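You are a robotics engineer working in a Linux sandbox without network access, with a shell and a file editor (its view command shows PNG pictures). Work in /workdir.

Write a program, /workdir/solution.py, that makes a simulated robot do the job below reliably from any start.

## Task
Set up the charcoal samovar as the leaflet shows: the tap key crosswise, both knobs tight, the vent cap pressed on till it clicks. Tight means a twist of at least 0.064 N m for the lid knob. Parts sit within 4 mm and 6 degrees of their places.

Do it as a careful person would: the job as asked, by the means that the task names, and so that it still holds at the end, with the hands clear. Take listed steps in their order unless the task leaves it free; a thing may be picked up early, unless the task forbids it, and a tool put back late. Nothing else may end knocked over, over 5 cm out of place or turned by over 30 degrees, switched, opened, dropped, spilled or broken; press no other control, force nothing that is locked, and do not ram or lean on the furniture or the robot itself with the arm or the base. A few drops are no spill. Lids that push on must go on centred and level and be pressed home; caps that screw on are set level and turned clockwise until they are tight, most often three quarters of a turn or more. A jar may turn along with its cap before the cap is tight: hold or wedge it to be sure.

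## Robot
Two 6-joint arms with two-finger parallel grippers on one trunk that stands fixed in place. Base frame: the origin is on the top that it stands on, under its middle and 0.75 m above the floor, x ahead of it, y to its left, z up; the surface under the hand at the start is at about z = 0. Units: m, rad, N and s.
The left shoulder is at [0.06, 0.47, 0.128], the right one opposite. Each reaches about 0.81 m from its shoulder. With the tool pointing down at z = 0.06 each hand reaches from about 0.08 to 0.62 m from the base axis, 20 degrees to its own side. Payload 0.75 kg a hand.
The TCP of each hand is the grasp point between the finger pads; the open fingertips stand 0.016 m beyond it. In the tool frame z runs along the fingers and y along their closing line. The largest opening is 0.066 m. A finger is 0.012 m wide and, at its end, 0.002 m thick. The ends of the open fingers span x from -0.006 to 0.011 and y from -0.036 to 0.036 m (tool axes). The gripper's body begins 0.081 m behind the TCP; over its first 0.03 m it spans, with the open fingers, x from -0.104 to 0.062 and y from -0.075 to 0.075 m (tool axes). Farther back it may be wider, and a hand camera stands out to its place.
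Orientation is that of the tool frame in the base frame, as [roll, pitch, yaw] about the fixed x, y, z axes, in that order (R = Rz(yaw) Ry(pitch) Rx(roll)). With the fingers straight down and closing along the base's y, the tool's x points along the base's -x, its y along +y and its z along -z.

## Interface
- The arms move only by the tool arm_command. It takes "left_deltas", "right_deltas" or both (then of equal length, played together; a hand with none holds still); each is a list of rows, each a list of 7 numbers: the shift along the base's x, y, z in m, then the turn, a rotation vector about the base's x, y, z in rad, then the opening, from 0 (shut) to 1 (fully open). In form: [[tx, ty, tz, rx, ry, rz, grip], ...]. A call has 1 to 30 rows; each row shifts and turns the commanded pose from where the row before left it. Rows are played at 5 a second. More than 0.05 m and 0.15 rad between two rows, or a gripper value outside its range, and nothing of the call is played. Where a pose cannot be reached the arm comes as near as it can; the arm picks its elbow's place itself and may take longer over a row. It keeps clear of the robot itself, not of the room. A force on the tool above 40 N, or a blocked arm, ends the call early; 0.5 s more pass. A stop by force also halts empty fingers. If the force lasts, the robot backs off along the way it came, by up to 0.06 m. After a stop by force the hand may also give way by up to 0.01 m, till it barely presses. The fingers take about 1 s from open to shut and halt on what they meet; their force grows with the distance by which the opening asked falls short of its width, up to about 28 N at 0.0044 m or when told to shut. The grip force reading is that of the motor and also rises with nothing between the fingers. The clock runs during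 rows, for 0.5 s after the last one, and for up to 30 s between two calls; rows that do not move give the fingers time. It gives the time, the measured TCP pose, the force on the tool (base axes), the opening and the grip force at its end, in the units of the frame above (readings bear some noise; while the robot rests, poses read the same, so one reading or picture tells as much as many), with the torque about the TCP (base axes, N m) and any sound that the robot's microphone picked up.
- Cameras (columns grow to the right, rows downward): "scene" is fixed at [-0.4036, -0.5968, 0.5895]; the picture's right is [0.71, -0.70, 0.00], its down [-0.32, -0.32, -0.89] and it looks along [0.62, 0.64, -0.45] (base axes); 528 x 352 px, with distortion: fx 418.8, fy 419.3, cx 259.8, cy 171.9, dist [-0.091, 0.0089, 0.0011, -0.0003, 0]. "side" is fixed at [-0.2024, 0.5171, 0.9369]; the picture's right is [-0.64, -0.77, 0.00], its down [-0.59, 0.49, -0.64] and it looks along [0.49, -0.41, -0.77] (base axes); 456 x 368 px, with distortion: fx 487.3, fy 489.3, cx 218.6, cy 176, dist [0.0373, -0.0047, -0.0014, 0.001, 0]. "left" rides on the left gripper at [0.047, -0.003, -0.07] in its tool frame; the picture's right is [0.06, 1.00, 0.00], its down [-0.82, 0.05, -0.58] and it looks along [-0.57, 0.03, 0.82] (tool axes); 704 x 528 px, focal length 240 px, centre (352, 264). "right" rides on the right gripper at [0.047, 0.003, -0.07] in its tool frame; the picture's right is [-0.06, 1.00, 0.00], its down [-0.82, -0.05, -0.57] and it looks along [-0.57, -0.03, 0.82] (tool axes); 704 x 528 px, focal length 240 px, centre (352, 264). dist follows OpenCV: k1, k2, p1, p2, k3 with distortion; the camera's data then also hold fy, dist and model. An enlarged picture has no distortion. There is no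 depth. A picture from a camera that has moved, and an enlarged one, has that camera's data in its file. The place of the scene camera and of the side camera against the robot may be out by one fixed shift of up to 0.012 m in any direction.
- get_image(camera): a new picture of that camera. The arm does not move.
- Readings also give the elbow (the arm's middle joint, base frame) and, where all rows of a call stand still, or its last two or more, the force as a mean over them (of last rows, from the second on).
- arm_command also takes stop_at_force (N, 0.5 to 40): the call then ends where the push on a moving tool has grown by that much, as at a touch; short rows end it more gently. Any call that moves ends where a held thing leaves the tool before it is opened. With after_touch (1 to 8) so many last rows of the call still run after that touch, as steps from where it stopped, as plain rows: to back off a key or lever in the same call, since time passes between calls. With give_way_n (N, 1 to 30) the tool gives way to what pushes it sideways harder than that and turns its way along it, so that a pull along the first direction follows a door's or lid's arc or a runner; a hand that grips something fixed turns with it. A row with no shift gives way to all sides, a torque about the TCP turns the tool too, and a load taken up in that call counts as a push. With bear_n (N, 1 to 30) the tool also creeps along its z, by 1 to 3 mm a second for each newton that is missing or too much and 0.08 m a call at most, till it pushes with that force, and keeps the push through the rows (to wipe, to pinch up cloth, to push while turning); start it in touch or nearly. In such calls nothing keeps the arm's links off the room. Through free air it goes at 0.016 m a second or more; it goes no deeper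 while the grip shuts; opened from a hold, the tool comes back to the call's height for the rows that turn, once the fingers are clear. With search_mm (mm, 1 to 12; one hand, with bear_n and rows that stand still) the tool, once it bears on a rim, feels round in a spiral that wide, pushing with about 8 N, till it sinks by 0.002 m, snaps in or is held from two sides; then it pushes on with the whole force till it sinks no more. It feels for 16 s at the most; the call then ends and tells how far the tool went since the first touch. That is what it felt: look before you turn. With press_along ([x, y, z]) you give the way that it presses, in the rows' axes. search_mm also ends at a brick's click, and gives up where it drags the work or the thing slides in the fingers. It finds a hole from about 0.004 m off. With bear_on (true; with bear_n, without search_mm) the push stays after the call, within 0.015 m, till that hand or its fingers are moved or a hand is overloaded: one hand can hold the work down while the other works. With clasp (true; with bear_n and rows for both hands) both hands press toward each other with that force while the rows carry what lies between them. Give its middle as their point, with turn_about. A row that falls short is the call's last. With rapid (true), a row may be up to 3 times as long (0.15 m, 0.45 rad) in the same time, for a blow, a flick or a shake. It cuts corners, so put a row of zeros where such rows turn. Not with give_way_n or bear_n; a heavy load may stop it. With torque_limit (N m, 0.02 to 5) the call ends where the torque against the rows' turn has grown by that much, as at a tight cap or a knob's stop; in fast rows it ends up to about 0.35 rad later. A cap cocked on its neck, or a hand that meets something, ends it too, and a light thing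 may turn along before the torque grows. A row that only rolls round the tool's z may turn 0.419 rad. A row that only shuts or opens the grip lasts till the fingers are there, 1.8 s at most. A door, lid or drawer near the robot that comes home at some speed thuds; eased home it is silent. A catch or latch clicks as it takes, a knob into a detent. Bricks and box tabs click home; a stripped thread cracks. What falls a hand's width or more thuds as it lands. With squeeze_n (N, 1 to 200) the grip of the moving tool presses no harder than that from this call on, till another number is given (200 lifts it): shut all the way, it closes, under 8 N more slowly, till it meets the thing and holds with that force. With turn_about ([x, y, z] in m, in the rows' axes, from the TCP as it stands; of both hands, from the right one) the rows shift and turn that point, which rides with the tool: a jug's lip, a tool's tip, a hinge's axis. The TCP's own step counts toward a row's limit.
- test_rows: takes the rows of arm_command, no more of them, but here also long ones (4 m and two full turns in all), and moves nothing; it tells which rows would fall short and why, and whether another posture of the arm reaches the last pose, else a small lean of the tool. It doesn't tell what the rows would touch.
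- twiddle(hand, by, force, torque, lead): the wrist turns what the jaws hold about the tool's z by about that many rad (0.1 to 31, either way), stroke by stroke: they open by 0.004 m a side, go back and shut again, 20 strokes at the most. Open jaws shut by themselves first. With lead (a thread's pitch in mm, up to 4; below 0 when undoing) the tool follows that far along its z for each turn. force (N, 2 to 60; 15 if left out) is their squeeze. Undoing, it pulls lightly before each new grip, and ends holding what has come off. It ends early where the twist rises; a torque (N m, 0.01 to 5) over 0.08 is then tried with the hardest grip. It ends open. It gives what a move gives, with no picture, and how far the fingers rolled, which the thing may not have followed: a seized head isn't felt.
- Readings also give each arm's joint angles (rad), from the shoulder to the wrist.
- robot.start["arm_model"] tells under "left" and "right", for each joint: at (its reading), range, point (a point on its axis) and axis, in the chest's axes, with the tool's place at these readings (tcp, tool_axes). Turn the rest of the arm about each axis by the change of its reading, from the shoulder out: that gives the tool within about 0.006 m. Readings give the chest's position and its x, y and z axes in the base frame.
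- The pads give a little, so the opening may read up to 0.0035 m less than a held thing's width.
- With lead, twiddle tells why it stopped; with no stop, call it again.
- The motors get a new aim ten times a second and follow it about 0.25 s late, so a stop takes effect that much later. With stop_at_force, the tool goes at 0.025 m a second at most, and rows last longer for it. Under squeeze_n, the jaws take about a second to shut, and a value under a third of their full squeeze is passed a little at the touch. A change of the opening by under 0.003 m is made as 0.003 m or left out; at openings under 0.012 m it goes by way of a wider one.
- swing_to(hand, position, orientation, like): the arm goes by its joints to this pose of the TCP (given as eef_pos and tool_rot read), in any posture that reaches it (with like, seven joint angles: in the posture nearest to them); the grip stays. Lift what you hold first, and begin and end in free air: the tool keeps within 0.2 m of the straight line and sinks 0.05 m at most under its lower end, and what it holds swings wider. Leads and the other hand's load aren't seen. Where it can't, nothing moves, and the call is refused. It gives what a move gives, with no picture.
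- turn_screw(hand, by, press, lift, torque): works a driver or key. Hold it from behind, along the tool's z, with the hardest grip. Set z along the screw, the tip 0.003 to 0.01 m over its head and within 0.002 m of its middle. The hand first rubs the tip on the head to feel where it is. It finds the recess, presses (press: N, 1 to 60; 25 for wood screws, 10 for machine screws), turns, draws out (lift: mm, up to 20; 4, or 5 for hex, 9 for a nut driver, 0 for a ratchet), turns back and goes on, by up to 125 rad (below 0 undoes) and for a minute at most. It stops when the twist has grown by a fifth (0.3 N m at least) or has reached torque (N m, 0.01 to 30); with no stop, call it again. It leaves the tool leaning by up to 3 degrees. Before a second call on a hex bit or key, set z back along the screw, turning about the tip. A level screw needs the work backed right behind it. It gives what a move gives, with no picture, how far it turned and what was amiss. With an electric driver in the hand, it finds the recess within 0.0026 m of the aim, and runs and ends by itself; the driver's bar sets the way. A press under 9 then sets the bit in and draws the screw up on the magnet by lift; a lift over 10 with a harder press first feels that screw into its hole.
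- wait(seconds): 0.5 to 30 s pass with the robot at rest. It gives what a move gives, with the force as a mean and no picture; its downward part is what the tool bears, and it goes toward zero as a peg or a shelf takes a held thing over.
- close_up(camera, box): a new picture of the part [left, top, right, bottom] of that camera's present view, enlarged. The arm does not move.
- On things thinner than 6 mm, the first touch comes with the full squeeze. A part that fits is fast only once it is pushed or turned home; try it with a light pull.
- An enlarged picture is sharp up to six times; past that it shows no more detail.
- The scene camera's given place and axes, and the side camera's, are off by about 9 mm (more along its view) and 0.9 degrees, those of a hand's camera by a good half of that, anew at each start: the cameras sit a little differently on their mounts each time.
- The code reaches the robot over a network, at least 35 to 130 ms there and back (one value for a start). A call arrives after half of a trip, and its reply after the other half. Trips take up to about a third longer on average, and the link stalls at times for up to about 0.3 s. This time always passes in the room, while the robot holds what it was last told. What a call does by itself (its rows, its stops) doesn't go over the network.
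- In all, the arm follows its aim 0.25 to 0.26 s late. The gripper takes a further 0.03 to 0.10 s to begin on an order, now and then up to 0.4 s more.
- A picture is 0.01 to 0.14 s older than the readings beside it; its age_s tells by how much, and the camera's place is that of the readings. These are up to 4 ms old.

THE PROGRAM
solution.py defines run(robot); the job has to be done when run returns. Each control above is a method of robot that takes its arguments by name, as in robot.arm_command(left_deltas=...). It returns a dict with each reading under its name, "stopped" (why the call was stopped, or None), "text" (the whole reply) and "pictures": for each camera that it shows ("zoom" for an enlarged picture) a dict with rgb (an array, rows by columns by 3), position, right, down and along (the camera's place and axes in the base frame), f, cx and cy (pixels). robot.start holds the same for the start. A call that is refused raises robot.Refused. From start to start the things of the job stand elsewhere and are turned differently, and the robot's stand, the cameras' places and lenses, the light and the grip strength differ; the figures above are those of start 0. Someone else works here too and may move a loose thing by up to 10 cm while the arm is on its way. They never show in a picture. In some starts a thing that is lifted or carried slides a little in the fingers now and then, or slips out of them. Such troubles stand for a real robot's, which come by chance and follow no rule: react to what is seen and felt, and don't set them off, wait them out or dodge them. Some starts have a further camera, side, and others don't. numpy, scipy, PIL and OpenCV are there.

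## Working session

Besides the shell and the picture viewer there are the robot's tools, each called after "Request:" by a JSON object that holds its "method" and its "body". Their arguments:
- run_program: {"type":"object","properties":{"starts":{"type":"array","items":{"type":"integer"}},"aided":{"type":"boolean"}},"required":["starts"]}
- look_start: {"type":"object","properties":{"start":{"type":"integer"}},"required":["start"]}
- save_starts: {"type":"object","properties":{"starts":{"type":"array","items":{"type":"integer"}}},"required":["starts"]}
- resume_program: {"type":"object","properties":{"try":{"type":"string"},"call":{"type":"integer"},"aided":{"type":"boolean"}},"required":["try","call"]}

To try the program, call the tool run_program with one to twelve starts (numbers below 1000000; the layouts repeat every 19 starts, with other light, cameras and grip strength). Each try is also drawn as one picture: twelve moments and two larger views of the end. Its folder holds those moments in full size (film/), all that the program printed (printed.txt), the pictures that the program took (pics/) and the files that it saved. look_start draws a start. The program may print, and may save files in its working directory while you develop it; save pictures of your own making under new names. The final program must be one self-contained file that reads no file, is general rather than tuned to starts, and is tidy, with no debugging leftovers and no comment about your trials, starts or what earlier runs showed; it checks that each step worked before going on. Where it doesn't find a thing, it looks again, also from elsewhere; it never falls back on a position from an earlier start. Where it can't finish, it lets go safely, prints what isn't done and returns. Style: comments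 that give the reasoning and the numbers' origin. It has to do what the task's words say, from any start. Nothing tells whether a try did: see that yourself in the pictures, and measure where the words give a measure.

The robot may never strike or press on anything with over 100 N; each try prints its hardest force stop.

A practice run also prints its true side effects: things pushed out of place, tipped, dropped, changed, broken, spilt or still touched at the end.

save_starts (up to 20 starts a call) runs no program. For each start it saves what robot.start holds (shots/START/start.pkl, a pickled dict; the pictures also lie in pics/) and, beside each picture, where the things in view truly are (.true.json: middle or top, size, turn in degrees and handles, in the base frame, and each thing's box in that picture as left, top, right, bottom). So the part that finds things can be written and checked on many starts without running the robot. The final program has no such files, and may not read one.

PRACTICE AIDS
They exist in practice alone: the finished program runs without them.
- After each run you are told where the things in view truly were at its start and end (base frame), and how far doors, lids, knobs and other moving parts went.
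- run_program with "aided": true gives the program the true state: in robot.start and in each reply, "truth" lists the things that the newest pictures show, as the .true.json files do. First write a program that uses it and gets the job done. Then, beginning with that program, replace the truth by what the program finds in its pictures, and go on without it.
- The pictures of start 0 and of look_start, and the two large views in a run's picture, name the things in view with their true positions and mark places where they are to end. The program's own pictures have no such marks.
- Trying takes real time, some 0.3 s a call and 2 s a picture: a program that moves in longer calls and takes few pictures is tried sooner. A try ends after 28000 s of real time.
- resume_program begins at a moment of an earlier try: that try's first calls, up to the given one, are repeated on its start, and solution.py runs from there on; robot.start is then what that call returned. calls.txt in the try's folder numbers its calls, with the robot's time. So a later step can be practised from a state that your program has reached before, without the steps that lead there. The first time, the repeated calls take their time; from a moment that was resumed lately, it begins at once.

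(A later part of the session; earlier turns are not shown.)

```bash
sed -n 481,1010p /tmp/sol_v5.py
```

```text
    *pipe(5.5, (0, 40, 28.7), (0, 56.3, 35.2), (0, 62, 54.5), (0, 71.3, 65.7))],
    RED, (0, 12, 52, 76, 100, 120, 180), [(71.5, 53.8, 0), (3, 51.2, 6)], 360)
POT_LID = Thing("teapot lid", [
    Turned([0, 0, 21.8, 0, 21.8, 6.7, 28.2, 6.7, 28.2, 9.2, 18, 14.3, 6, 16.3, 9, 20.4, 9, 28.6, 5.5, 31, 0, 31])],
    RED, (0, 18, 132), [(25, 18, 0), (8, 56.4, 6)])

# One finger from its pad's plane outward, and the rest of the hand, in the tool frame.
FINGER = Thing("finger", [Hull([(x, y, z) for z, xs, ys in (
    (16, (-3.5, 8.5), (0, 2)), (0, (-8, 12), (0, 9)), (-25, (-18, 21), (3, 22)), (-45, (-27, 30), (4, 26)),
    (-70, (-20, 22), (4, 24))) for x in xs for y in ys])])
FINGERS = (FINGER, Thing("finger", [Hull(np.vstack(FINGER.solids[0].ends) / MM * [1, -1, 1])]))
PALM = Thing("palm", [block((-35, 25), (-75, 75), (-95, -70)), block((-110, 0), (-27, 27), (-138, -88)),
                      block((30, 62), (-22, 22), (-100, -74)), block((-35, 35), (-35, 35), (-215, -95))])
LINK = Thing("arm", pipe(32, (0, 0, -320), (0, 0, 20)))  # upper arm or forearm, back from its far joint
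ARM_FOOT = Thing("arm foot", [Turned([0, -128, 105, -128, 105, -50, 60, -40, 60, 35, 0, 35])])
TRUNK = Thing("trunk", [Turned([0, 0, 50, 0, 50, 45, 47, 62, 33, 64, 33, 100, 0, 100]),
                        *pipe(20, (0, 0, 60), (-200, 0, 710))])  # with the 5 mm that the robot keeps free
FINGER_POINTS = [finger.skin(4 * MM) for finger in FINGERS]
PALM_POINTS = PALM.skin(14 * MM)


def finger_points(gap):
    return np.vstack([FINGER_POINTS[0] + [0, gap / 2, 0], FINGER_POINTS[1] - [0, gap / 2, 0]])


def leeway(arm, aims, gap):
    """How much nearer to its trunk the robot would let the hand come. It goes by the aims, errors and all."""
    points = np.vstack([finger_points(gap), PALM_POINTS])
    return np.array([TRUNK.distance(apply(pose, points), 0.02).min() - 2.5 * MM if np.hypot(*pose[:2, 3]) < 0.25
                     else 0.02 for pose in arm.nominal(aims)])


def arm_things(arm, q, gap):
    """The arm as things that block a way or a view, fingers first."""
    elbow, wrist, tool = arm.base(arm.errors) @ arm.chain(q + arm.errors[:6])
    return [FINGERS[0].at(tool @ shift(0, gap / 2, 0)), FINGERS[1].at(tool @ shift(0, -gap / 2, 0)),
            PALM.at(tool), LINK.at(wrist), LINK.at(elbow)]


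# ---------------------------------------------------------------- moving the arms

class Body:
    """Sends motions to the robot and keeps track of what its motors were told."""

    def __init__(self, robot):
        self.robot = robot
        self.arms = [Arm(name, robot.start) for name in ("left", "right")]
        self.reply = robot.start
        self.clicked = False

    def other(self, arm):
        return self.arms[arm is self.arms[0]]

    def call(self, control, **arguments):
        self.reply = getattr(self.robot, control)(**arguments)
        for arm in self.arms:
            arm.read(self.reply)
        self.clicked |= any(sound in self.reply["text"].partition("heard:")[2] for sound in ("snap", "click"))
        return self.reply

    def sync(self, arm):
        """Rows only add to a commanded pose that is never reported. Set it outright (in free air)."""
        T = arm.nominal(arm.aim)
        with contextlib.suppress(self.robot.Refused):
            self.call("swing_to", hand=arm.name, position=T[:3, 3].tolist(),
                      orientation=Rotation.from_matrix(T[:3, :3]).as_euler("xyz").tolist(),
                      like=np.insert(arm.aim * arm.signs, 2, 0).tolist())
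            arm.sure = True

    def play(self, arm, aims, rest=0, test=False, **options):
        """Play one row for each set of joint aims, then rest for so many rows. Tells what stopped it, if anything."""
        aims = np.vstack([arm.aim, *aims, *[aims[-1]] * rest])
        for aim, spare in zip(aims[1:], leeway(arm, aims[1:], arm.gap)):
            if spare < 0:  # the robot would fall short of this one, so it gives way, straight off the trunk
                out = unit(arm.nominal(aim)[:3, 3] * [1, 1, 0])
                aim += np.linalg.solve(arm.jacobian(aim), np.r_[-1.2 * spare * out, 0, 0, 0])
        poses = arm.nominal(aims)
        rows = np.c_[between(poses[:-1], poses[1:]).round(9), np.full(len(aims) - 1, arm.opening)]
        for first in range(0, len(rows), 30):
            deltas = {arm.name + "_deltas": rows[first:first + 30].tolist()}
            if test and "fall short" in (verdict := self.robot.test_rows(**deltas)["text"]):
                arm.sure = False
                return verdict
            reply = self.call("arm_command", **deltas, **options)
            arm.aim = aims[min(first + 30, len(rows))]
            # Sag and friction leave a joint up to 0.1 rad off its aim; a nearly straight elbow makes more of them.
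            astray = "out of reach" in reply["text"] or (abs(arm.q - arm.aim) > [0.2, 0.25, 0.4, 0.2, 0.25, 0.2]).any()
            if reply["stopped"] or astray:
                idle = self.other(arm)  # a stop shifts its commanded pose, too
                for each, aim in ((arm, arm.q.copy()), (idle, idle.lead(idle.q, 0))):
                    each.aim, each.slack, each.sure = aim, np.zeros(6), False
                return reply["stopped"] or "it fell short"
        return None

    def insist(self, arm, aims, rest=2, **options):
        stopped = self.play(arm, aims, rest, **options)
        if stopped:
            raise Trouble(f"the {arm.name} arm was stopped: {stopped}")

    def follow(self, arm, path):
        """Go straight, in joint space, from corner to corner of the path, at 0.15 m/s or 0.65 rad/s."""
        if not arm.sure:
            self.sync(arm)
        aims = []
        for a, b in zip([arm.q, *path], path):
            poses = arm.nominal(np.linspace(a, b, 31))
            steps = np.linalg.norm(between(poses[:-1], poses[1:]).reshape(-1, 2, 3), axis=2)
            clock = np.r_[0, np.cumsum((steps / [0.03, 0.13]).max(1).clip(abs(b - a).max() / 30 / 0.15 + 1e-9))]
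            shares = np.interp(np.linspace(0, clock[-1], int(clock[-1]) + 2), clock, np.linspace(0, 1, 31))
            # The first row takes up the friction. With the last, repeated, it lets the arm catch up at a corner.
            aims += [arm.lead(a + share * (b - a), np.sign(b - a)) for share in [*shares, 1]]
        self.insist(arm, aims, rest=1, test=True)
        arm.slack = np.sign(b - a)

    def step(self, arm, step, rows):
        """Move the joints by this much. One that turns back first has its friction band to cross."""
        arm.gauge()
        before, band = arm.q, arm.band(arm.q)
        cross = 0.85 * np.where(step != 0, np.sign(step) - arm.slack, 0) * band
        self.insist(arm, arm.aim + cross + np.linspace(0, 1, rows + 1)[1:, None] * step)
        went = arm.q - before
        arm.slack = np.where(abs(went) > 1.5e-3, np.sign(went), (arm.slack + (cross + step - went) / band).clip(-1, 1))

    def nudge(self, arm, goal, tip, slop, lax=np.zeros(3)):
        """A small step that brings the tip (a pose in the tool frame) nearer to where the goal puts it.

        Every joint that moves adds its own scatter, so only those move that are worth it, and
        none if all is as good as the slop (sideways, in height, in angle) asks. Tells if any did.
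        Scatter along the direction lax counts little.
        """
        arm.gauge()
        weight = 1 / np.repeat(slop, (2, 1, 3))
        miss = between(arm.tool() @ tip, goal @ tip) * weight
        J, band = arm.jacobian(arm.q + arm.errors[:6], tip) * weight[:, None], arm.band(arm.q)
        harm = np.vstack([J[:3] - 0.8 * np.outer(lax, lax) @ J[:3], J[3:]])

        def cost(step):
            # A joint's aim comes in steps of 1.5 mrad, and its band is known to about a seventh.
            scatter = (step != 0) * (1.2e-3 + 0.15 * abs(np.sign(step) - arm.slack) * band + 0.04 * abs(step))
            return ((miss - J @ step) ** 2).sum() + ((harm * scatter) ** 2).sum()

        damping = np.diag(0.1 ** -2 + 0.07 ** 2 * (harm ** 2).sum(0))
        steps = [np.linalg.solve((J * some).T @ (J * some) + damping, (J * some).T @ miss)
                 for some in itertools.product((0, 1), repeat=6)]
        step = min(steps, key=cost)
        if cost(step) > cost(steps[0]) - 1:
            return False
        self.step(arm, step, 1 + int(abs(step).max() / 0.015))
        return True

    def settle(self, arm, goal, tip=np.eye(4), within=0.4 * MM):
        """Come to rest at the goal: first in angle, since turning upsets the place, then in place.

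        Where the arm is too unsteady for that, it asks less and less, so as to end on a good step.
        """
        easy = arm.aim
        for slop in np.array([(3 * MM, 3 * MM, 0.4 * DEG), (within, 2 * within, 0.4 * DEG)]):
            for tries in range(16):
                if not self.nudge(arm, goal, tip, slop * 1.2 ** max(0, tries - 3)):
                    break
                if arm.force > 30:  # more than friction shows: it has met something
                    return self.insist(arm, [easy])

    def glide(self, arm, goal, tip=np.eye(4), stride=0.012, last=2 * MM):
        """Go straight to the tool pose goal in ever shorter steps. Tells if it got there."""
        first = arm.tool() @ tip
        way = between(first, goal @ tip)
        scale = np.array([1, 1, 1, 0.1, 0.1, 0.1])  # a turn counts as its arc at 0.1 m
        length = np.linalg.norm(way * scale)
        done, stalls = 0.0, 0
        while done < length - 0.7 * last:
            if not stalls:
                easy = arm.aim
            ahead = min(length, done + (2 * MM if stalls else np.clip(0.5 * (length - done), last, stride)))
            pose = moved(first, way * ahead / length) @ inv(tip)
            q = arm.solve(pose, spare=0.05)
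            if not np.isfinite(q).all():
                return False
            if ahead - done > 4 * MM:
                self.step(arm, np.where(abs(q - arm.q) > 2e-3, q - arm.q, 0), 1 + int((ahead - done) / (6 * MM)))
            else:
                self.nudge(arm, pose, tip, (0.4 * MM, 0.4 * MM, 0.3 * DEG), way[:3] / length)
            now = (between(first, arm.tool() @ tip) * scale) @ (way * scale) / length
            stalls = stalls + 1 if now - done < 0.25 * (ahead - done) else 0
            done = now
            if stalls == 4 or (stalls and arm.force > 25):
                self.insist(arm, [easy])  # don't go on leaning on what is in the way
                return False
        return True

    def roll(self, arm, angle, pace, **options):
        """Turn only the last joint, to this angle, by pace (rad) a row. Tells what stopped it, if anything."""
        aims = np.tile(arm.aim, (int(abs(angle - arm.aim[5]) / pace) + 2, 1))
        aims[:, 5] = np.linspace(arm.aim[5], angle, len(aims))
        arm.slack[5] = np.sign(angle - arm.aim[5])
        return self.play(arm, aims[1:], rest=1, **options)

    def bear(self, arm, force):
        """Push down by this much more (N): the joints are springs, so each aim moves by its share of the load."""
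        self.insist(arm, [arm.aim - force * arm.jacobian(arm.q)[2] / arm.STIFFNESS])

    def grip(self, arm, gap):
        """Open to this gap, or shut (0); the gap that came of it."""
        arm.opening = float(min(gap / FULL_GAP, 1))
        self.play(arm, [arm.aim], rest=2, squeeze_n=28)
        return arm.gap


# ---------------------------------------------------------------- pictures

class View:
    """A picture from a hand's camera, with the joint angles that it was taken at."""

    def __init__(self, arm, other, picture):
        self.arm, self.rgb = arm, picture["rgb"]
        self.focal, self.centre = picture["f"], np.array([picture["cx"], picture["cy"]]) - 0.5
        stated = np.eye(4)
        stated[:3] = np.transpose([picture[key] for key in ("right", "down", "along", "position")])
        self.q = arm.refined(arm.q, stated, Arm.CAMERA[arm.name])
        self.postures = [(arm, self.q, arm.gap), (other, other.q, other.gap)]
        self.smooth = cv2.GaussianBlur(self.rgb, (0, 0), 0.8)
        self.place()

    def place(self):
        self.pose = self.arm.tool(self.q) @ self.arm.mount()
        self.eye = self.pose[:3, 3]
        self.arms = [thing for posture in self.postures for thing in arm_things(*posture)]

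    def shifted(self, T):
        """The view with the camera's pose corrected by this motion."""
        twin = copy.copy(self)
        twin.pose = T @ self.pose
        twin.eye = twin.pose[:3, 3]
        return twin

    def project(self, points):
        """Pixels, and pixels to a metre there."""
        local = (points - self.eye) @ self.pose[:3, :3]
        scale = self.focal / np.maximum(local[..., 2], 1e-3)
        return self.centre + local[..., :2] * scale[..., None], scale

    def shows(self, pixels, border=3):
        return ((pixels > border) & (pixels < np.array(self.rgb.shape[1::-1]) - 1 - border)).all(-1)

    def sees(self, points, things):
        """Which points are in the picture and not behind a thing or an arm?"""
        seen = self.shows(self.project(points)[0])
        for thing, margin in [(t, -0.3 * MM) for t in things] + [(t, 1.5 * MM) for t in self.arms]:
            if seen.any():
                seen[seen] = ~thing.hides(points[seen], self.eye, margin)
        return seen

    def tint(self, colour):
        """How well each pixel has this colour, 0 to 1. Ratios of channels don't change with shade."""
        red, green, blue = np.moveaxis(np.log(self.smooth + np.float32(8)) - self.arm.cast, 2, 0)
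        if colour == BRASS:  # green over blue is 0.5 to 1 on brass, 0.3 on the board
            margin = np.minimum(green - blue - 0.42, 0.75 - red + green)
        elif colour == RED:  # red over green is 1 and more on the teapot, 0.4 on the board
            margin = np.minimum(red - green - 0.62, 0.3 - green + blue)
        else:
            margin = np.minimum(0.19 - np.hypot(red - green, green - blue), 0.5 * (np.log(115) - green))
        return np.clip(0.5 + margin / 0.16, 0, 1).astype(np.float32)

    def cover(self, things):
        """A picture that is 0 where these things or the arms are, and 1 elsewhere."""
        free = np.ones(self.rgb.shape[:2], np.uint8)
        for thing in [*things, *self.arms]:
            for piece in [piece for solid in thing.solids for piece in solid.pieces()]:
                pixels, scale = self.project(apply(thing.pose, piece))
                ahead = scale < self.focal / 0.004
                if ahead.sum() > 2:
                    cv2.fillConvexPoly(free, cv2.convexHull(pixels[ahead].clip(-2e4, 2e4).astype(np.int32)), 0)
        return cv2.erode(free, np.ones((3, 3)), iterations=int(self.focal / 120)).astype(np.float32)


def wide_pixels(camera, points):
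    """Where points lie in the whole picture of a hand camera with this pose (or these poses)."""
    local = (points - camera[..., None, :3, 3]) @ camera[..., :3, :3]
    return [352, 264] + 240 * local[..., :2] / np.maximum(local[..., 2:], 1e-3)


def in_sight(points, camera, things):
    """Which of the points would a hand camera with this pose see past these things?"""
    seen = (abs(wide_pixels(camera, points) - [352, 264]) < [340, 250]).all(1)
    for thing in things:
        if seen.any():
            seen[seen] = ~thing.hides(points[seen], camera[:3, 3], 0)
    return seen


def sample(image, pixels):
    """The image's values at an array of pixels (rows, columns, 2)."""
    return cv2.remap(image, pixels.astype(np.float32), None, cv2.INTER_LINEAR, borderMode=cv2.BORDER_REPLICATE)


def matches(views):
    """Rays to the same feature from two views: both views' numbers and both rays, as arrays."""
    sift, features = cv2.SIFT_create(1200, contrastThreshold=0.03), []
    for view in views:
        keys, codes = sift.detectAndCompute(cv2.cvtColor(view.rgb, cv2.COLOR_RGB2GRAY), None)
        pixels = cv2.KeyPoint_convert(keys) - 0.25  # SIFT's doubled first octave shifts them by this
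        features.append((np.c_[(pixels - view.centre) / view.focal, np.ones(len(keys))],
                         np.sqrt(codes / codes.sum(1, keepdims=True))))
    found = []
    for i, j in itertools.combinations(range(len(views)), 2):
        likeness = features[i][1] @ features[j][1].T
        each, best = np.arange(len(likeness)), likeness.argmax(1)
        first = likeness[each, best]
        good = first >= likeness.max(0)[best]
        likeness[each, best] = 0
        good &= 1 - first < 0.6 * (1 - likeness.max(1))  # Lowe's ratio test, squared
        a, b = features[i][0][good], features[j][0][best[good]]
        stays = np.linalg.norm(a - b, axis=1) < 0.015  # the hand's own fingers
        found.append(np.c_[np.tile([i, j], (len(a), 1)), a, b][~stays])
    found = np.vstack(found)
    return found[:, 0].astype(int), found[:, 1].astype(int), found[:, 2:5], found[:, 5:]


def calibrate(arms, views):
    """Find the joints' zeros and the cameras' mounts at which matched rays meet.

    The motors' readings are off by degrees, but by the same in every posture. Returns the
    points where the rays met.
    """
    i, j, a, b = matches(views)
    owner, q = np.array([arms.index(v.arm) for v in views]), np.array([v.q for v in views])
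    # How far each error is expected to go, from the data sheet. It settles what rays can't show.
    expected = np.tile([1.5 * DEG, 0.5 * DEG, 0.5 * DEG] + [4 * DEG] * 3 + [5 * MM] * 3 + [0.4 * DEG] * 3
                       + [1 * MM] * 3 + [0.2 * DEG] * 2, 2)

    def rays(errors):
        poses = np.zeros((len(views), 4, 4))
        for k, (arm, own) in enumerate(zip(arms, errors.reshape(2, -1))):
            poses[owner == k] = arm.tool(q[owner == k], own) @ arm.mount(own)
        R, eye = poses[:, :3, :3], poses[:, :3, 3]
        u, v = np.einsum("nij,nj->ni", R[i], a), np.einsum("nij,nj->ni", R[j], b)
        across = np.cross(eye[i] - eye[j], v), np.cross(eye[i] - eye[j], u)
        slope = [np.einsum("nij,ni->nj", R[k][:, :, :2], c) for k, c in zip((i, j), across)]
        miss = views[0].focal * (u * across[0]).sum(1) / np.linalg.norm(np.hstack(slope), axis=1)
        return miss, eye[i], unit(u), eye[j], unit(v)

    errors = np.concatenate([arm.errors for arm in arms])
    for scale in (20, 10, 5, 3, 2, 1, 1, 0.6, 0.6, 0.4, 0.4, 0.4, 0.4):
        miss = rays(errors)[0]
        J = np.transpose([rays(errors + step)[0] - miss for step in np.eye(len(errors)) * 1e-6]) / 1e-6
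        # Neighbouring matches share their errors, so each counts as a tenth of a measurement.
        weight = 0.1 / (scale ** 2 + miss ** 2) * (abs(miss) < 5 * scale)
        errors = errors - np.linalg.solve(J.T * weight @ J + np.diag(expected ** -2.0),
                                          J.T @ (weight * miss) + errors / expected ** 2)
    for arm, own in zip(arms, errors.reshape(2, -1)):
        arm.errors = own
        # The fingers, low in every picture, are grey: they tell the camera's colour cast.
        grey = np.log(np.median([v.smooth[400:460, 150:200] for v in views if v.arm is arm], (0, 1, 2)) + 8)
        arm.cast = grey - grey.mean()
    for view in views:
        view.place()
    miss, p, u, r, v = rays(errors)
    normal = np.cross(u, v)
    square = (normal ** 2).sum(1) + 1e-12
    reach = (np.cross(r - p, v) * normal).sum(1) / square
    good = (abs(miss) < 0.7) & (square > np.sin(8 * DEG) ** 2) & (reach > 0)
    return (p + reach[:, None] * u)[good]


# ---------------------------------------------------------------- fitting a shape to its edges

FIXED = 1e-5  # as a doubt: this stays as it is
SURE = 0.48  # a part's mean agreement is 0.55 to 0.85 where it is, and under 0.4 on anything else


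def clearest(thing, views, others, count):
    """Those views that show the thing largest and most whole."""
    points = apply(thing.pose, thing.skin(thing.radius / 2))
    return sorted(views, key=lambda v: -v.sees(points, others).mean() * v.project(thing.middle)[1])[:count]


def outline(thing, view, others, spacing, solids=None):
    """Points and directions of those edges of the thing that the view should show."""
    eye = apply(inv(thing.pose), view.eye)
    points, ways = map(np.vstack, zip(*[solid.edges(eye, spacing) for solid in solids or thing.solids]))
    points, ways = apply(thing.pose, points), ways @ thing.pose[:3, :3].T
    seen = view.sees(points, [thing, *others])
    return points[seen], ways[seen]


def edge_clues(thing, view, others, reach, solids=None):
    """Search across each edge of the thing that the view should show for edges in the picture.

    Returns, for each point on an edge, how a shift and turn of the thing moves it across the
    edge, and the offsets (both in metres at the thing) and strengths of the picture's edges.
    """
    points, ways = outline(thing, view, others, np.clip(thing.radius / 22, 1 * MM, 4 * MM), solids)
    if not len(points):
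        return np.zeros((0, 6)), np.zeros((0, 4)), np.zeros((0, 4)), 1.0
    across = unit(np.cross(points - view.eye, ways))
    pixels = view.project(points)[0]
    along = unit(view.project(points + 1e-4 * ways)[0] - pixels)
    normal = along[:, ::-1] * [1, -1]
    scale = ((view.project(points + 1e-4 * across)[0] - pixels) * normal).sum(1) / 1e-4
    half = int(np.clip(reach * np.median(abs(scale)), 3, 40)) + 2
    steps = np.arange(-half, half + 1.0)
    line = pixels[:, None] + steps[:, None] * normal[:, None]
    colour = sum(sample(view.smooth, line + k * along[:, None]).astype(np.float32) for k in (-1.5, 0, 1.5)) / 3
    contrast = np.linalg.norm(colour[:, 2:] - colour[:, :-2], axis=2) / (colour[:, 1:-1].mean(2) + 40)
    left, middle, right = contrast[:, :-2], contrast[:, 1:-1], contrast[:, 2:]
    peak = (middle > left) & (middle >= right) & view.shows(line[:, 2:-2], 0)
    offset = steps[2:-2] + 0.5 * (left - right) / np.minimum(left - 2 * middle + right, -1e-6)
    # The grain gives contrasts of up to 0.03; from 0.2 on an edge is as sure as it gets.
    strength = np.where(peak, np.clip((middle - 0.03) / 0.17, 0, 1) ** 0.5, 0)
    best = np.argsort(-strength * np.exp(-(steps[2:-2] / half) ** 2), 1)[:, :4]
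    return (np.c_[across, np.cross(points - thing.middle, across)],
            np.take_along_axis(offset, best, 1) / scale[:, None], np.take_along_axis(strength, best, 1),
            1 / np.median(abs(scale)))


def agreement(thing, views, others, solids=None, blur=0.4 * MM):
    """For each point on the thing's edges, 0 to 1: do the pictures have an edge there?"""
    result = [np.zeros(3)]  # a thing that is hardly seen is not confirmed
    for view in views:
        _, offset, strength, pixel = edge_clues(thing, view, others, 2 * blur, solids)
        result.append((strength * np.exp(-0.5 * (offset / max(blur, 0.7 * pixel)) ** 2)).max(1))
    return np.concatenate(result)


def fit(thing, views, others=(), reaches=(4, 2, 1), solids=None, doubt=(10 * MM, 15 * DEG, 15 * DEG)):
    """The thing, moved so that its edges lie on the pictures'.

    reaches: how far to search, round by round (mm). doubt: how unsure its place, tilt and yaw are.
    """
    first = thing
    prior = np.repeat(doubt, (3, 2, 1)) ** -2.0
    for reach in np.array(reaches) * MM:
        clues = [edge_clues(thing, view, others, reach, solids) for view in views]
        J, offset, strength = (np.vstack([clue[k] for clue in clues]) for k in range(3))
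        pixel = np.concatenate([np.full(len(clue[0]), clue[3]) for clue in clues])
        gone = between(first.pose @ shift(first.centre), thing.pose @ shift(thing.centre))
        step = np.zeros(6)
        for share in (0.6, 0.5, 0.4, 0.35, 0.3, 0.25, 0.25, 0.25):
            blur = np.maximum(share * reach, 0.6 * pixel)
            miss = offset - (J @ step)[:, None]
            belief = strength * np.exp(-0.5 * (miss / blur[:, None]) ** 2)
            belief /= (belief.sum(1, keepdims=True) + 0.2) * blur[:, None] ** 2 * 10
            step += np.linalg.solve(J.T * belief.sum(1) @ J + np.diag(prior),
                                    J.T @ (belief * miss).sum(1) - prior * (gone + step))
        thing = thing.at(moved(thing.pose @ shift(thing.centre), step) @ shift(-thing.centre))
    return thing


def registered(views, anchor, others):
    """The views, each shifted so that it agrees on the anchor; twice over where there is doubt about that.

    As a rule the nearest fit is right. But in an odd posture a camera is up to 4 mm off, past the next edge.
    """
    nearest, best = [], []
    for view in views:
        steps = [0 * UP, *around(2.2 * MM, np.arange(6) * np.pi / 3, 0) @ view.pose[:3, :3].T]
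        fits = [fit(anchor.at(shift(step) @ anchor.pose), [view], others, (1.5, 1), doubt=(0.7 * MM, FIXED, FIXED))
                for step in steps]
        twins = [view.shifted(anchor.pose @ inv(there.pose)) for there in fits]
        nearest.append(twins[0])
        best.append(max(twins, key=lambda twin: agreement(anchor, [twin], others).mean() + 0.04 * (twin is twins[0])))
    return [nearest] if nearest == best else [nearest, best]


def spun(thing, views, others):
    """The thing, turned about its axis to where its handles, studs and the like are seen."""
    def merit(twin, blur):
        return (agreement(twin, views, others, twin.solids[1:], blur) - 0.3).sum()

    best = max([thing.at(thing.pose @ T) for T in about(2, np.arange(0, 360, 4) * DEG)],
               key=lambda twin: merit(twin, 1.5 * MM))
    # Pairs of studs and handles look the same half a turn on; only a close fit tells which it is.
    return max([fit(best.at(best.pose @ about(2, angle)), views, others, (3, 2, 1.5, 1)) for angle in (0, np.pi)],
               key=lambda twin: merit(twin, 0.5 * MM))


def edge_maps(view, zoom):
    """The picture, shrunk, as eight maps: is there an edge near here that runs this way?"""
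    small = cv2.resize(view.rgb, None, fx=zoom, fy=zoom, interpolation=cv2.INTER_AREA).astype(np.float32)
    small = cv2.GaussianBlur(small, (0, 0), 0.5)
    x, y = (cv2.Sobel(small, -1, *order) / 4 / (small.mean(2, keepdims=True) + 40) for order in ((1, 0), (0, 1)))
    square = (x * x + y * y).sum(2) + 1e-9
    strength = np.clip((np.sqrt(square) - 0.06) / 0.2, 0, 1)
    maps = [strength * (((y * np.cos(angle) - x * np.sin(angle)) ** 2).sum(2) / square) ** 4
            for angle in np.arange(8) * np.pi / 8]
    return np.array([cv2.GaussianBlur(cv2.dilate(m.astype(np.float32), np.ones((3, 3))), (0, 0), 1) for m in maps])


def search(guesses, views, others, span):
    """Slide each guess by up to span (x, y, z) to where its edges match best; best first."""
    thing = guesses[0]
    cell = np.clip(thing.radius / 30, 0.5 * MM, 2.5 * MM)
    shifts = np.array(list(itertools.product(*[np.arange(-s, s + cell, 1.5 * cell) for s in span])))
    scores = np.zeros((len(guesses), len(shifts)))
    for view in views:
        centre, scale = view.project(thing.middle)
        zoom = min(1, 1 / (scale * cell))
        offsets = np.rint((view.project(thing.middle + shifts)[0] - centre) * zoom).astype(int).clip(-70, 70)
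        reach = abs(offsets).max() + 1
        maps = np.pad(edge_maps(view, zoom), [(0, 0), (reach, reach + 1), (reach, reach + 1)])
        windows = np.lib.stride_tricks.sliding_window_view(maps, (2 * reach + 1,) * 2, (1, 2))
        for score, guess in zip(scores, guesses):
            points, ways = outline(guess, view, others, 5 * cell)
            pixels = view.project(points)[0]
            along = view.project(points + 1e-4 * ways)[0] - pixels
            way = np.rint(np.arctan2(along[:, 1], along[:, 0]) * 8 / np.pi).astype(int) % 8
            column, row = ((pixels + 0.5) * zoom).astype(int).T
            total = windows[way, row, column].sum(0) / (len(way) + 5)
            score += total[offsets[:, 1] + reach, offsets[:, 0] + reach]
    return [guesses[k].at(shift(shifts[scores[k].argmax()]) @ guesses[k].pose) for k in np.argsort(-scores.max(1))]


def ways_to_lie(thing, place, floor):
    """The thing on the floor at this place (x, y), in each way that it may have come to rest."""
    skin, guesses = thing.skin(thing.radius / 6), []
    for tilt in thing.tilts:
        count = 36 if abs(np.sin(tilt)) > 0.5 or not (thing.round or tilt) else 8 if abs(np.sin(tilt)) > 0.1 else 1
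        for yaw in np.arange(count) * 2 * np.pi / count:
            T = about(2, yaw) @ about(1, tilt) @ shift(-thing.centre)
            guesses.append(thing.at(shift(*place, floor - apply(T, skin)[:, 2].min()) @ T))
    return guesses


def recognise(guesses, views, others, span, spin=True):
    """The best fit that one of the guesses leads to, and how well the pictures agree with it."""
    best, merit = guesses[0], 0
    for guess in search(guesses, views, others, span)[:5]:
        thing = fit(guess, views, others, [*np.array([2.5, 1.6, 1]) * np.clip(guess.radius / 0.025, 1, 2.5), 1.5, 1])
        score = agreement(thing, views, others).mean()
        if score > merit:
```

```bash
sed -n 1011,1420p /tmp/sol_v5.py
```

```text
            best, merit = thing, score
        if merit > 0.7:
            break
    if spin and len(best.solids) > 2:
        best = spun(best, views, others)
    return best, agreement(best, views, others).mean()


# ---------------------------------------------------------------- finding a part by its colour

class Votes:
    """A grid of cells, each with the share of the views in which it has a colour."""

    def __init__(self, views, colour, others, low, high, cell):
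        self.low, self.cell = np.array(low), cell
        xs, ys, zs = map(np.arange, low, high, [cell] * 3)
        layer = np.dstack(np.meshgrid(xs, ys, [0], indexing="ij"))
        total = np.zeros((len(zs), len(xs), len(ys), 2), np.float32)
        for view in views:
            free = view.cover(others)
            image = np.dstack([view.tint(colour) * free, free])
            for sums, z in zip(total, zs):
                pixels, scale = view.project(layer + z * UP)
                sums += (scale < view.focal / 0.02)[..., None] * cv2.remap(
                    image, pixels.astype(np.float32), None, cv2.INTER_LINEAR)
        votes, seen = total.transpose(3, 1, 2, 0)
        # A cell that few views show is neither surely filled nor surely empty.
        doubt = min(0.7, 0.1 * len(views))
        self.surely = (votes / (seen + doubt)) ** 2
        self.maybe = ((votes + doubt) / (seen + doubt)) ** 2

    def cells(self, points):
        index = np.rint((points - self.low) / self.cell).astype(int).clip(0, np.array(self.surely.shape) - 1)
        return tuple(np.moveaxis(index, -1, 0))

    def peaks(self, radius, count):
        """The middles (x, y) of the strongest patches of about this radius."""
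        size = 0.4 * radius / self.cell
        flat = (cv2.GaussianBlur(self.surely.max(2).astype(np.float32), (0, 0), size)
                - 0.5 * cv2.GaussianBlur(self.maybe.max(2).astype(np.float32), (0, 0), 3 * size))
        tops = np.argwhere(flat >= cv2.dilate(flat, np.ones((int(4 * size) | 1,) * 2)))
        return self.low[:2] + self.cell * tops[np.argsort(-flat[tuple(tops.T)])[:count]]

    def guess(self, thing, place, floor):
        """How well the thing, lying at its best near this place, fills the cells, and the thing so."""
        random = np.random.default_rng(0)
        skin = random.permutation(thing.skin(thing.radius / 10))[:150]
        shell = thing.centre + random.uniform(-1, 1, (6000, 3)) * (thing.radius + 4 * self.cell)
        apart = thing.at(np.eye(4)).distance(shell)
        shell = shell[(apart > 1.5 * self.cell) & (apart < 4 * self.cell)][:150]
        steps = np.arange(-4, 5) * max(0.08 * thing.radius, self.cell)
        shifts = np.array(list(itertools.product(place[0] + steps, place[1] + steps,
                                                 floor + np.array([0, 4, 8]) * MM)))[:, None]
        found = []
        for tilt in thing.tilts:
            for yaw in [0] if thing.round and abs(np.sin(tilt)) < 0.1 else np.arange(0, 360, 30) * DEG:
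                T = about(2, yaw) @ about(1, tilt) @ shift(-thing.centre)
                T = shift(0, 0, -apply(T, skin)[:, 2].min()) @ T
                outside = apply(T, shell)
                score = (self.surely[self.cells(apply(T, skin) + shifts)].mean(1)
                         - self.maybe[self.cells(outside[outside[:, 2] > 0] + shifts)].mean(1))
                found.append((score.max(), thing.at(shift(shifts[score.argmax(), 0]) @ T, rough=True)))
        return max(found, key=lambda guess: guess[0])


def leaning_board(points):
    """The leaflet: the steep plane on which most of the points lie, as a slab down to the table."""
    points = points[(abs(points - [0.4, 0, 0.17]) < [0.4, 0.65, 0.14]).all(1)]
    random, best = np.random.default_rng(0), points[:0]
    for a, b, c in random.choice(points, (300, 3)) if len(points) else []:
        normal = unit(np.cross(b - a, c - a))
        on = points[abs((points - a) @ normal) < 3 * MM]
        if 0.01 < abs(normal[2]) < 0.7 and len(on) > len(best):
            best, facing = on, normal * np.sign(normal[2])
    if len(best) < 40:
        return None
    across = unit(np.cross(UP, facing))
    rise, middle = np.cross(facing, across), best.mean(0)
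    ends = np.percentile((best - middle) @ across, [1, 99]) + [-0.03, 0.03]  # its margins are blank
    top = np.percentile(best[:, 2], 99) + 0.025
    face = np.array([middle + end * across + (z - middle[2]) / rise[2] * rise for end in ends for z in (0, top)])
    return Thing("leaflet", [Hull(np.vstack([face, face * [1, 1, 0] - 0.07 * facing * [1, 1, 0]]) / MM)])


# ---------------------------------------------------------------- keeping clear of things

class World:
    """Where things are, as last seen, and ways for an arm between them."""

    ROOM = 0.019  # kept free on the way: a moving arm strays from its line by up to half of this
    FAR = 0.025   # greater distances aren't worked out

    def __init__(self, arms):
        self.arms = arms
        self.things = {}
        self.floor = 0.0
        self.tried = []  # the tool poses at which parts have been reached for
        self.random = np.random.default_rng(0)

    def scene(self, *without):
        """All that stands about or is held, except the things with these names."""
        held = [arm.held.at(arm.tool() @ arm.held.pose) for arm in self.arms if arm.held]
        return [thing for thing in [*self.things.values(), *held] if thing.name not in without]

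    def imagine(self, *things):
        """The world as it would be with these things there."""
        twin = copy.copy(self)
        twin.things = {**self.things, **{thing.name: thing for thing in things}}
        return twin

    def blinds(self, *without):
        """All that can block a view of the other things."""
        return self.scene("board", *without) + [TRUNK] + [ARM_FOOT.at(shift(a.shoulder)) for a in self.arms]

    def loose(self, *without):
        """The parts that still lie about, except those with these names."""
        return [thing for thing in self.scene(*without) if thing.grips and thing.middle[2] < self.floor + 0.1]

    def clearance(self, arm, qs, gap=None, held=None, without=(), alone=False, graze=0):
        """For each posture, how far the arm and what it holds stay from everything else.

        What a light touch can't upset counts as graze farther off.
        """
        qs = np.atleast_2d(qs)
        result = np.full(len(qs), -1.0)
        valid = np.flatnonzero(np.isfinite(qs).all(1))
        for first in range(0, len(valid), 200):
            some = valid[first:first + 200]
            result[some] = self.room(arm, qs[some], arm.gap if gap is None else gap, held, without, alone, graze)
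        return result

    def room(self, arm, qs, gap, held, without, alone, graze):
        elbow, wrist, tool = (arm.base(arm.errors) @ T for T in arm.chain(qs + arm.errors[:6]))
        fine = [finger_points(gap)]
        if held:
            fine.append(apply(held.pose, held.skin(max(4 * MM, held.radius / 8))))
        hand = np.vstack([*fine, PALM_POINTS]) @ tool[:, :3, :3].transpose(0, 2, 1) + tool[:, None, :3, 3]
        elbow, wrist = elbow[:, None, :3, 3], wrist[:, None, :3, 3]
        share = np.linspace(0, 1, 10)[:, None]
        links = np.hstack([elbow + share * (wrist - elbow), elbow + 0.45 * share * (arm.shoulder - elbow)])
        other = self.arms[arm is self.arms[0]]
        obstacles = [(thing, -graze * (thing.name in (BOARD.name, STAND.name, TRUNK.name)))
                     for thing in [*self.scene(*without, arm.held and arm.held.name), TRUNK]]
        obstacles += [(ARM_FOOT.at(shift(a.shoulder)), 0.01 - 2.2 * graze) for a in self.arms]
        if not alone:
            obstacles += [(thing, 0.02) for thing in arm_things(other, other.q, other.gap)]
        least = np.full(len(qs), self.FAR)
        # Fingers are drawn exactly, the palm only by its edges and the links by their axes.
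        count = sum(map(len, fine))
        for points, pad in ((hand[:, :count], 0), (hand[:, count:], 0.008), (links, 0.045)):
            flat = points.reshape(-1, 3)
            low, high = flat.T.copy().min(1), flat.T.copy().max(1)
            room = flat[:, 2] - self.floor + graze
            for thing, extra in obstacles:
                limit = self.FAR + pad + extra
                if np.linalg.norm(np.clip(thing.middle, low, high) - thing.middle) < thing.radius + limit:
                    room = np.minimum(room, thing.distance(flat, limit) - extra)
            least = np.minimum(least, room.reshape(len(qs), -1).min(1) - pad)
        # The hand keeps off its own forearm. If it has drifted nearer than that, it may still leave.
        return np.where(arm.fold(qs) > min(0.04, arm.fold(arm.q) - 2 * MM), least, -1.0)

    def route(self, arm, goal):
        """Corners of a clear joint-space way to the goal: straight, over the top, or by a search."""
        ends = np.array([arm.q, goal])
        tight = self.clearance(arm, ends, held=arm.held) - 1.5 * MM

        def tipped(qs):
            return np.arccos((arm.tool(qs) @ arm.held.pose)[:, 2, 2].min().clip(-1, 1))

        def clear(a, b):
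            qs = np.linspace(a, b, int(abs(b - a) @ [45, 45, 40, 15, 18, 9]) + 2)
            # Near a tight end the way need only grow roomier.
            need = (tight + 0.04 * np.linalg.norm(qs[:, None] - ends, axis=2)).min(1).clip(max=self.ROOM)
            if arm.held and arm.held.name == POT.name and tipped(qs) > tipped(ends) + 30 * DEG:
                return False  # a teapot is carried about upright
            return all((self.clearance(arm, qs[k::3], held=arm.held) >= need[k::3]).all() for k in range(3))

        def shortened(path):
            for last in range(len(path) - 1, 1, -1):
                if clear(path[0], path[last]):
                    return [path[last]] + shortened(path[last:])
            return [path[1]] + shortened(path[1:]) if len(path) > 1 else []

        if clear(*ends):
            return [goal]
        for height in (0.12, 0.2, 0.3, 0.36, 0.42):
            raised = [arm.solve(shift(0, 0, max(height - T[2, 3], 0)) @ T) for T in arm.tool(ends)]
            path = [ends[0], *[q for q in raised if np.isfinite(q).all()], goal]
            if all(clear(a, b) for a, b in zip(path, path[1:])):
                return shortened(path)
        trees = [[[ends[0]]], [[goal]]]  # each branch is a whole way from its root
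        for attempt in range(600):
            grown, far = trees[attempt % 2], trees[1 - attempt % 2]
            q = self.random.normal(ends[0] + self.random.random() * (goal - ends[0]), 0.5).clip(arm.low, arm.high)
            branch = min(grown, key=lambda way: np.linalg.norm(way[-1] - q))
            q = branch[-1] + (q - branch[-1]) * min(1, self.random.uniform(0.1, 0.6) / np.linalg.norm(q - branch[-1]))
            if clear(branch[-1], q):
                grown.append(branch + [q])
                meets = min(far, key=lambda way: np.linalg.norm(way[-1] - q))
                if clear(q, meets[-1]):
                    path = grown[-1] + meets[::-1]
                    return shortened(path[::-1] if attempt % 2 else path)
        raise Trouble(f"the {arm.name} arm has no clear way")


# ---------------------------------------------------------------- looking

def framed(things):
    """Points round these things, with a margin, for a close-up to show."""
    points = np.vstack([apply(thing.pose, thing.skin(thing.radius / 3)) for thing in things])
    out = points - points.mean(0)
    return points + 0.3 * out + 0.008 * unit(out)


class Eyes:
    """Takes pictures with the hand cameras and keeps the world up to date."""

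    # Postures of the left arm (the right one's are their mirror images) that show every spot of the
    # table at least four times and bend each joint enough to tell its error from the others'.
    SURVEY = np.array([
        [-1.57, 0.25, 1.09, 0.71, 1.72, -1.29], [-0.73, 0.16, 1.23, -0.75, 1.77, -1.32],
        [-0.85, 0.27, 0.91, 0.42, 1.94, -1.88], [-1.13, -0.68, 1.70, -0.20, 1.65, -1.78],
        [0.05, -0.25, 1.41, -0.29, 1.98, -1.64], [0.16, -0.65, 2.52, -0.94, 1.53, -1.24],
        [-1.40, -0.75, 2.22, 0.09, 1.69, -0.17], [-1.67, -0.01, 1.52, 0.09, 1.97, 0.28],
        [-1.69, 0.02, 1.80, 0.14, 1.56, 1.77], [-1.50, 0.19, 1.18, 0.71, 1.61, 1.62],
        [-1.48, -0.74, 1.88, 0.46, 1.79, 1.35], [-0.01, 0.06, 1.30, -0.84, 1.97, 1.40],
        [0.17, -0.44, 2.39, -0.90, 1.81, 1.79], [-0.13, -0.72, 2.60, -0.88, 0.92, 1.73]])
    REST = np.array([-0.3, -0.7, 1.85, 0, 1.75, 0])  # folded up beside its foot, out of the way

    def __init__(self, body, world):
        self.body, self.world = body, world

    def go(self, arm, q):
        self.body.follow(arm, self.world.route(arm, q))

    def park(self, arm):
        q = self.REST * arm.mirror
        if abs(arm.q - q).max() > 0.1:
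            self.go(arm, q)

    def nearer(self, point):
        return min(self.body.arms, key=lambda arm: np.linalg.norm(arm.shoulder - point))

    def picture(self, arm, points=None):
        """The whole view of the arm's camera, or a close-up of these points."""
        if points is None:
            picture = self.body.robot.get_image(camera=arm.name)["pictures"][arm.name]
        else:
            pixels = wide_pixels(arm.tool() @ arm.mount(), points)
            low, high = pixels.min(0), pixels.max(0)
            # A sixth of the picture's width is as far as enlarging helps.
            half = np.array([4, 3]) * np.clip(((high - low) / [8, 6]).max(), 14.75, 88)
            middle = np.clip((low + high) / 2, half, [704, 528] - half)
            picture = self.body.robot.close_up(
                camera=arm.name, box=[*map(float, middle - half), *map(float, middle + half)])["pictures"]["zoom"]
        return View(arm, self.body.other(arm), picture)

    def viewpoint(self, arm, points, rise, earlier=()):
        """A posture from which the arm's camera sees these points well.

        It looks down at about the angle rise, and from as far round from the earlier views as it
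        can. Returns how good it is and the posture.
        """
        random, count = self.world.random, 4000
        middle = (points.min(0) + points.max(0)) / 2
        nearest = max(0.13, 2.2 * np.linalg.norm(points - middle, axis=1).max())
        away = nearest + random.uniform(0, 0.16, count)
        slope = np.clip(rise + random.normal(0, 12 * DEG, count), 0, 88 * DEG)
        ways = around(np.cos(slope), random.uniform(-np.pi, np.pi, count), np.sin(slope))
        # The fingers fill the lower half of the picture, so aim with a spot in the upper half.
        cameras = (about(2, np.arctan2(ways[:, 1], ways[:, 0])) @ about(1, -np.pi / 2 - slope)
                   @ about(2, random.uniform(-np.pi, np.pi, count))
                   @ about(0, -random.uniform(14, 32, count) * DEG) @ about(1, random.uniform(-25, 25, count) * DEG))
        cameras[:, :3, 3] = middle + away[:, None] * ways
        tools = cameras @ inv(arm.mount())
        qs = arm.solve(tools)
        # The calibration holds best with the hand pointing down, as in the survey.
        cost = ((away - nearest) / 0.15 + abs(slope - rise) / (30 * DEG) + 0.1 * abs(qs - arm.q).sum(1)
                + 1.5 * np.maximum(0, tools[:, 2, 2] + 0.7) + arm.strain(qs))
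        for view in earlier:
            cost += 2.5 * (ways @ unit(view.eye - middle)) ** 4
        order = np.argsort(cost)[:min(400, np.isfinite(cost).sum())]
        things = self.world.scene(arm.held and arm.held.name)
        other = self.body.other(arm)
        best = (np.inf, None)
        for some in np.array_split(order, 16):
            if len(some) and cost[some[0]] < best[0]:
                for k in some[self.world.clearance(arm, qs[some], held=arm.held) > 0.024]:
                    if cost[k] < best[0]:
                        blocking = things + arm_things(arm, qs[k], arm.gap)[:2] + arm_things(other, other.q, other.gap)
                        seen = in_sight(points, cameras[k], blocking)
                        best = min(best, (cost[k] + 5 * (1 - seen.mean()), qs[k]), key=lambda pair: pair[0])
        return best

    def look(self, things, rises, arms, earlier=()):
        """Close-ups of these things from several sides."""
        views = list(earlier)
        points = np.vstack([apply(t.pose, t.skin(t.radius / 3)) for t in things])
        for rise in rises:
            (_, q), arm = min([(self.viewpoint(arm, points, rise * DEG, views), arm) for arm in arms],
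                              key=lambda choice: choice[0][0])
            if q is not None:
                self.go(arm, q)
                views.append(self.picture(arm, framed(things)))
        return views[len(earlier):]

    def look_round(self, thing, rises):
        """Close-ups of a thing by the nearer hand, with the other out of the way."""
        arm = self.nearer(thing.middle)
        self.park(self.body.other(arm))
        return self.look([thing], rises, [arm])

    def survey(self, postures=SURVEY):
        views = []
        for arm in self.body.arms:
            self.park(self.body.other(arm))
            for q in postures * arm.mirror:
                if self.world.clearance(arm, q)[0] > 0.01:
                    self.go(arm, q)
                    views.append(self.picture(arm))
        return views

    def take_stock(self, parts):
        """Calibrate the arms, then find the leaflet, the samovar, the board and these parts."""
        world, arms = self.world, self.body.arms
        # Till something is known, stay out of the room that the job's things could take up.
        world.things = {"unknown": Thing("unknown", [
            block((140, 800), (-250, 250), (0, 255)), block((340, 800), (-600, 600), (0, 265)),
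            block((-100, 800), (-350, 350), (0, 100)), block((150, 800), (-600, 600), (0, 100))])}
        views = self.survey()
        self.park(arms[1])
        leaflet = leaning_board(calibrate(arms, views))
        world.things = {leaflet.name: leaflet} if leaflet else {}
        samovar = self.spot(SAMOVAR, views)
        board = BOARD.at(samovar.pose @ shift(-0.035, 0, 0))
        board = fit(board, views, [samovar, *world.blinds()], (20, 12, 6, 3, 2))
        level = shift(*board.pose[:2, 3], samovar.pose[2, 3]) @ about(2, yaw_of(board.pose))
        world.floor = level[2, 3] - 0.008
        for thing in (samovar, BOARD.at(level), STAND.at(level)):
            world.things[thing.name] = thing
        for part in parts:
            world.things[part.name] = self.sightings(part, views)[0]
        for part in sorted(parts, key=lambda part: -world.things[part.name].middle[1]):
            self.find(part.name)

    def spot(self, samovar, views):
        """The samovar, wherever these views of the table show it. Only its brass stands higher than 0.1 m."""
        others = self.world.blinds(samovar.name)
        place = Votes(views, BRASS, others, (0, -0.4, 0.1), (0.6, 0.4, 0.26), 0.008).peaks(0.075, 1)[0]
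        samovar = samovar.at(shift(*place, 0.008))
        views = clearest(samovar, views, others, 8)
        samovar = fit(samovar, views, others, (25, 18, 12, 8, 5, 3), samovar.solids[:1], (15 * MM, 1 * DEG, 1 * DEG))
        samovar = spun(samovar, views[:5], others)
        if agreement(samovar, views, others, blur=0.8 * MM).mean() < 0.35:
            raise Trouble("the samovar isn't to be seen")
        return samovar.at(levelled(samovar.pose, samovar.centre))

    def sightings(self, part, views):
        """Where the part's colour shows in these views apart from what is known; likeliest first."""
        floor = self.world.floor
        votes = Votes(views, part.colour, self.world.blinds(part.name, STAND.name), (-0.1, -0.5, floor),
                      (0.65, 0.5, floor + 2 * part.centre[2] + 0.03), np.clip(part.radius / 12, 3 * MM, 10 * MM))
        guesses = [votes.guess(part, place, floor) for place in votes.peaks(part.radius, 5)]
        return [thing for _, thing in sorted(guesses, key=lambda guess: -guess[0])]

    def inspect(self, guess):
        """The part, exactly, if it lies about where it is guessed to."""
        world = self.world
        world.things[guess.name] = guess
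        views = self.look_round(guess, (70, 45, 45))
        span = 0.012 + 0.2 * guess.radius
        ground = max(world.floor + 0.005, apply(guess.pose, guess.skin(0.005))[:, 2].min() - 0.004)
        guesses = [guess, *ways_to_lie(guess, guess.middle[:2], ground)]
        thing, merit = recognise(guesses, views, world.blinds(guess.name), (span, span, 0.007))
        return thing if merit > SURE else None

    def locate(self, guesses, base, views, spin=False):
        """A part and how sure that is, measured against the thing (named) that it sits on or is to go on.

        Each picture is first shifted so that it agrees on that thing, so the arms' errors drop out.
        The first guess is the likely one.
        """
        world, part, choices = self.world, guesses[0], [views]
        if base != BOARD.name:
            others = [*world.blinds(base, part.name), part]
            tilt = FIXED if base == SAMOVAR.name else 1 * DEG
            anchor = fit(world.things[base], views, others, (4, 3, 2, 1.2), doubt=(2 * MM, tilt, 1 * DEG))
            choices = registered(views, anchor, others)
            if agreement(anchor, choices[-1], others).mean() < 0.38:
                raise Trouble(f"the {base} is no longer where it was")
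            world.things[base] = anchor
        others, span = world.blinds(part.name), (0.009, 0.009, 0.007)
        fits = [recognise(guesses[:1], views, others, span, spin) for views in choices]
        # The wider a search, the likelier a chance fit; so the farther from the guess, the more it has to show.
        for views in [] if spin else choices:
            thing = fit(part, views, others, (3, 2, 1.5, 1))
            fits.append((thing, agreement(thing, views, others).mean() + 0.03))
        for views in choices if max(merit for _, merit in fits) < 0.55 else []:
            thing, merit = recognise(guesses, views, others, span, spin)
            fits.append((thing, merit - 0.03))
        seen, merit = max(fits, key=lambda pair: pair[1])
        return seen, merit

    def review(self):
        """Look at the samovar again in case it was pushed. What sits on it has gone with it."""
        world = self.world
        old = world.things[SAMOVAR.name]
        views, others = self.look_round(old, (35, 35, 35)), world.blinds(old.name)
        new = search([old], views, others, (0.03, 0.03, 0))[0]
        new = fit(new, views, others, (8, 5, 3, 2, 1.2), doubt=(10 * MM, FIXED, 15 * DEG))
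```

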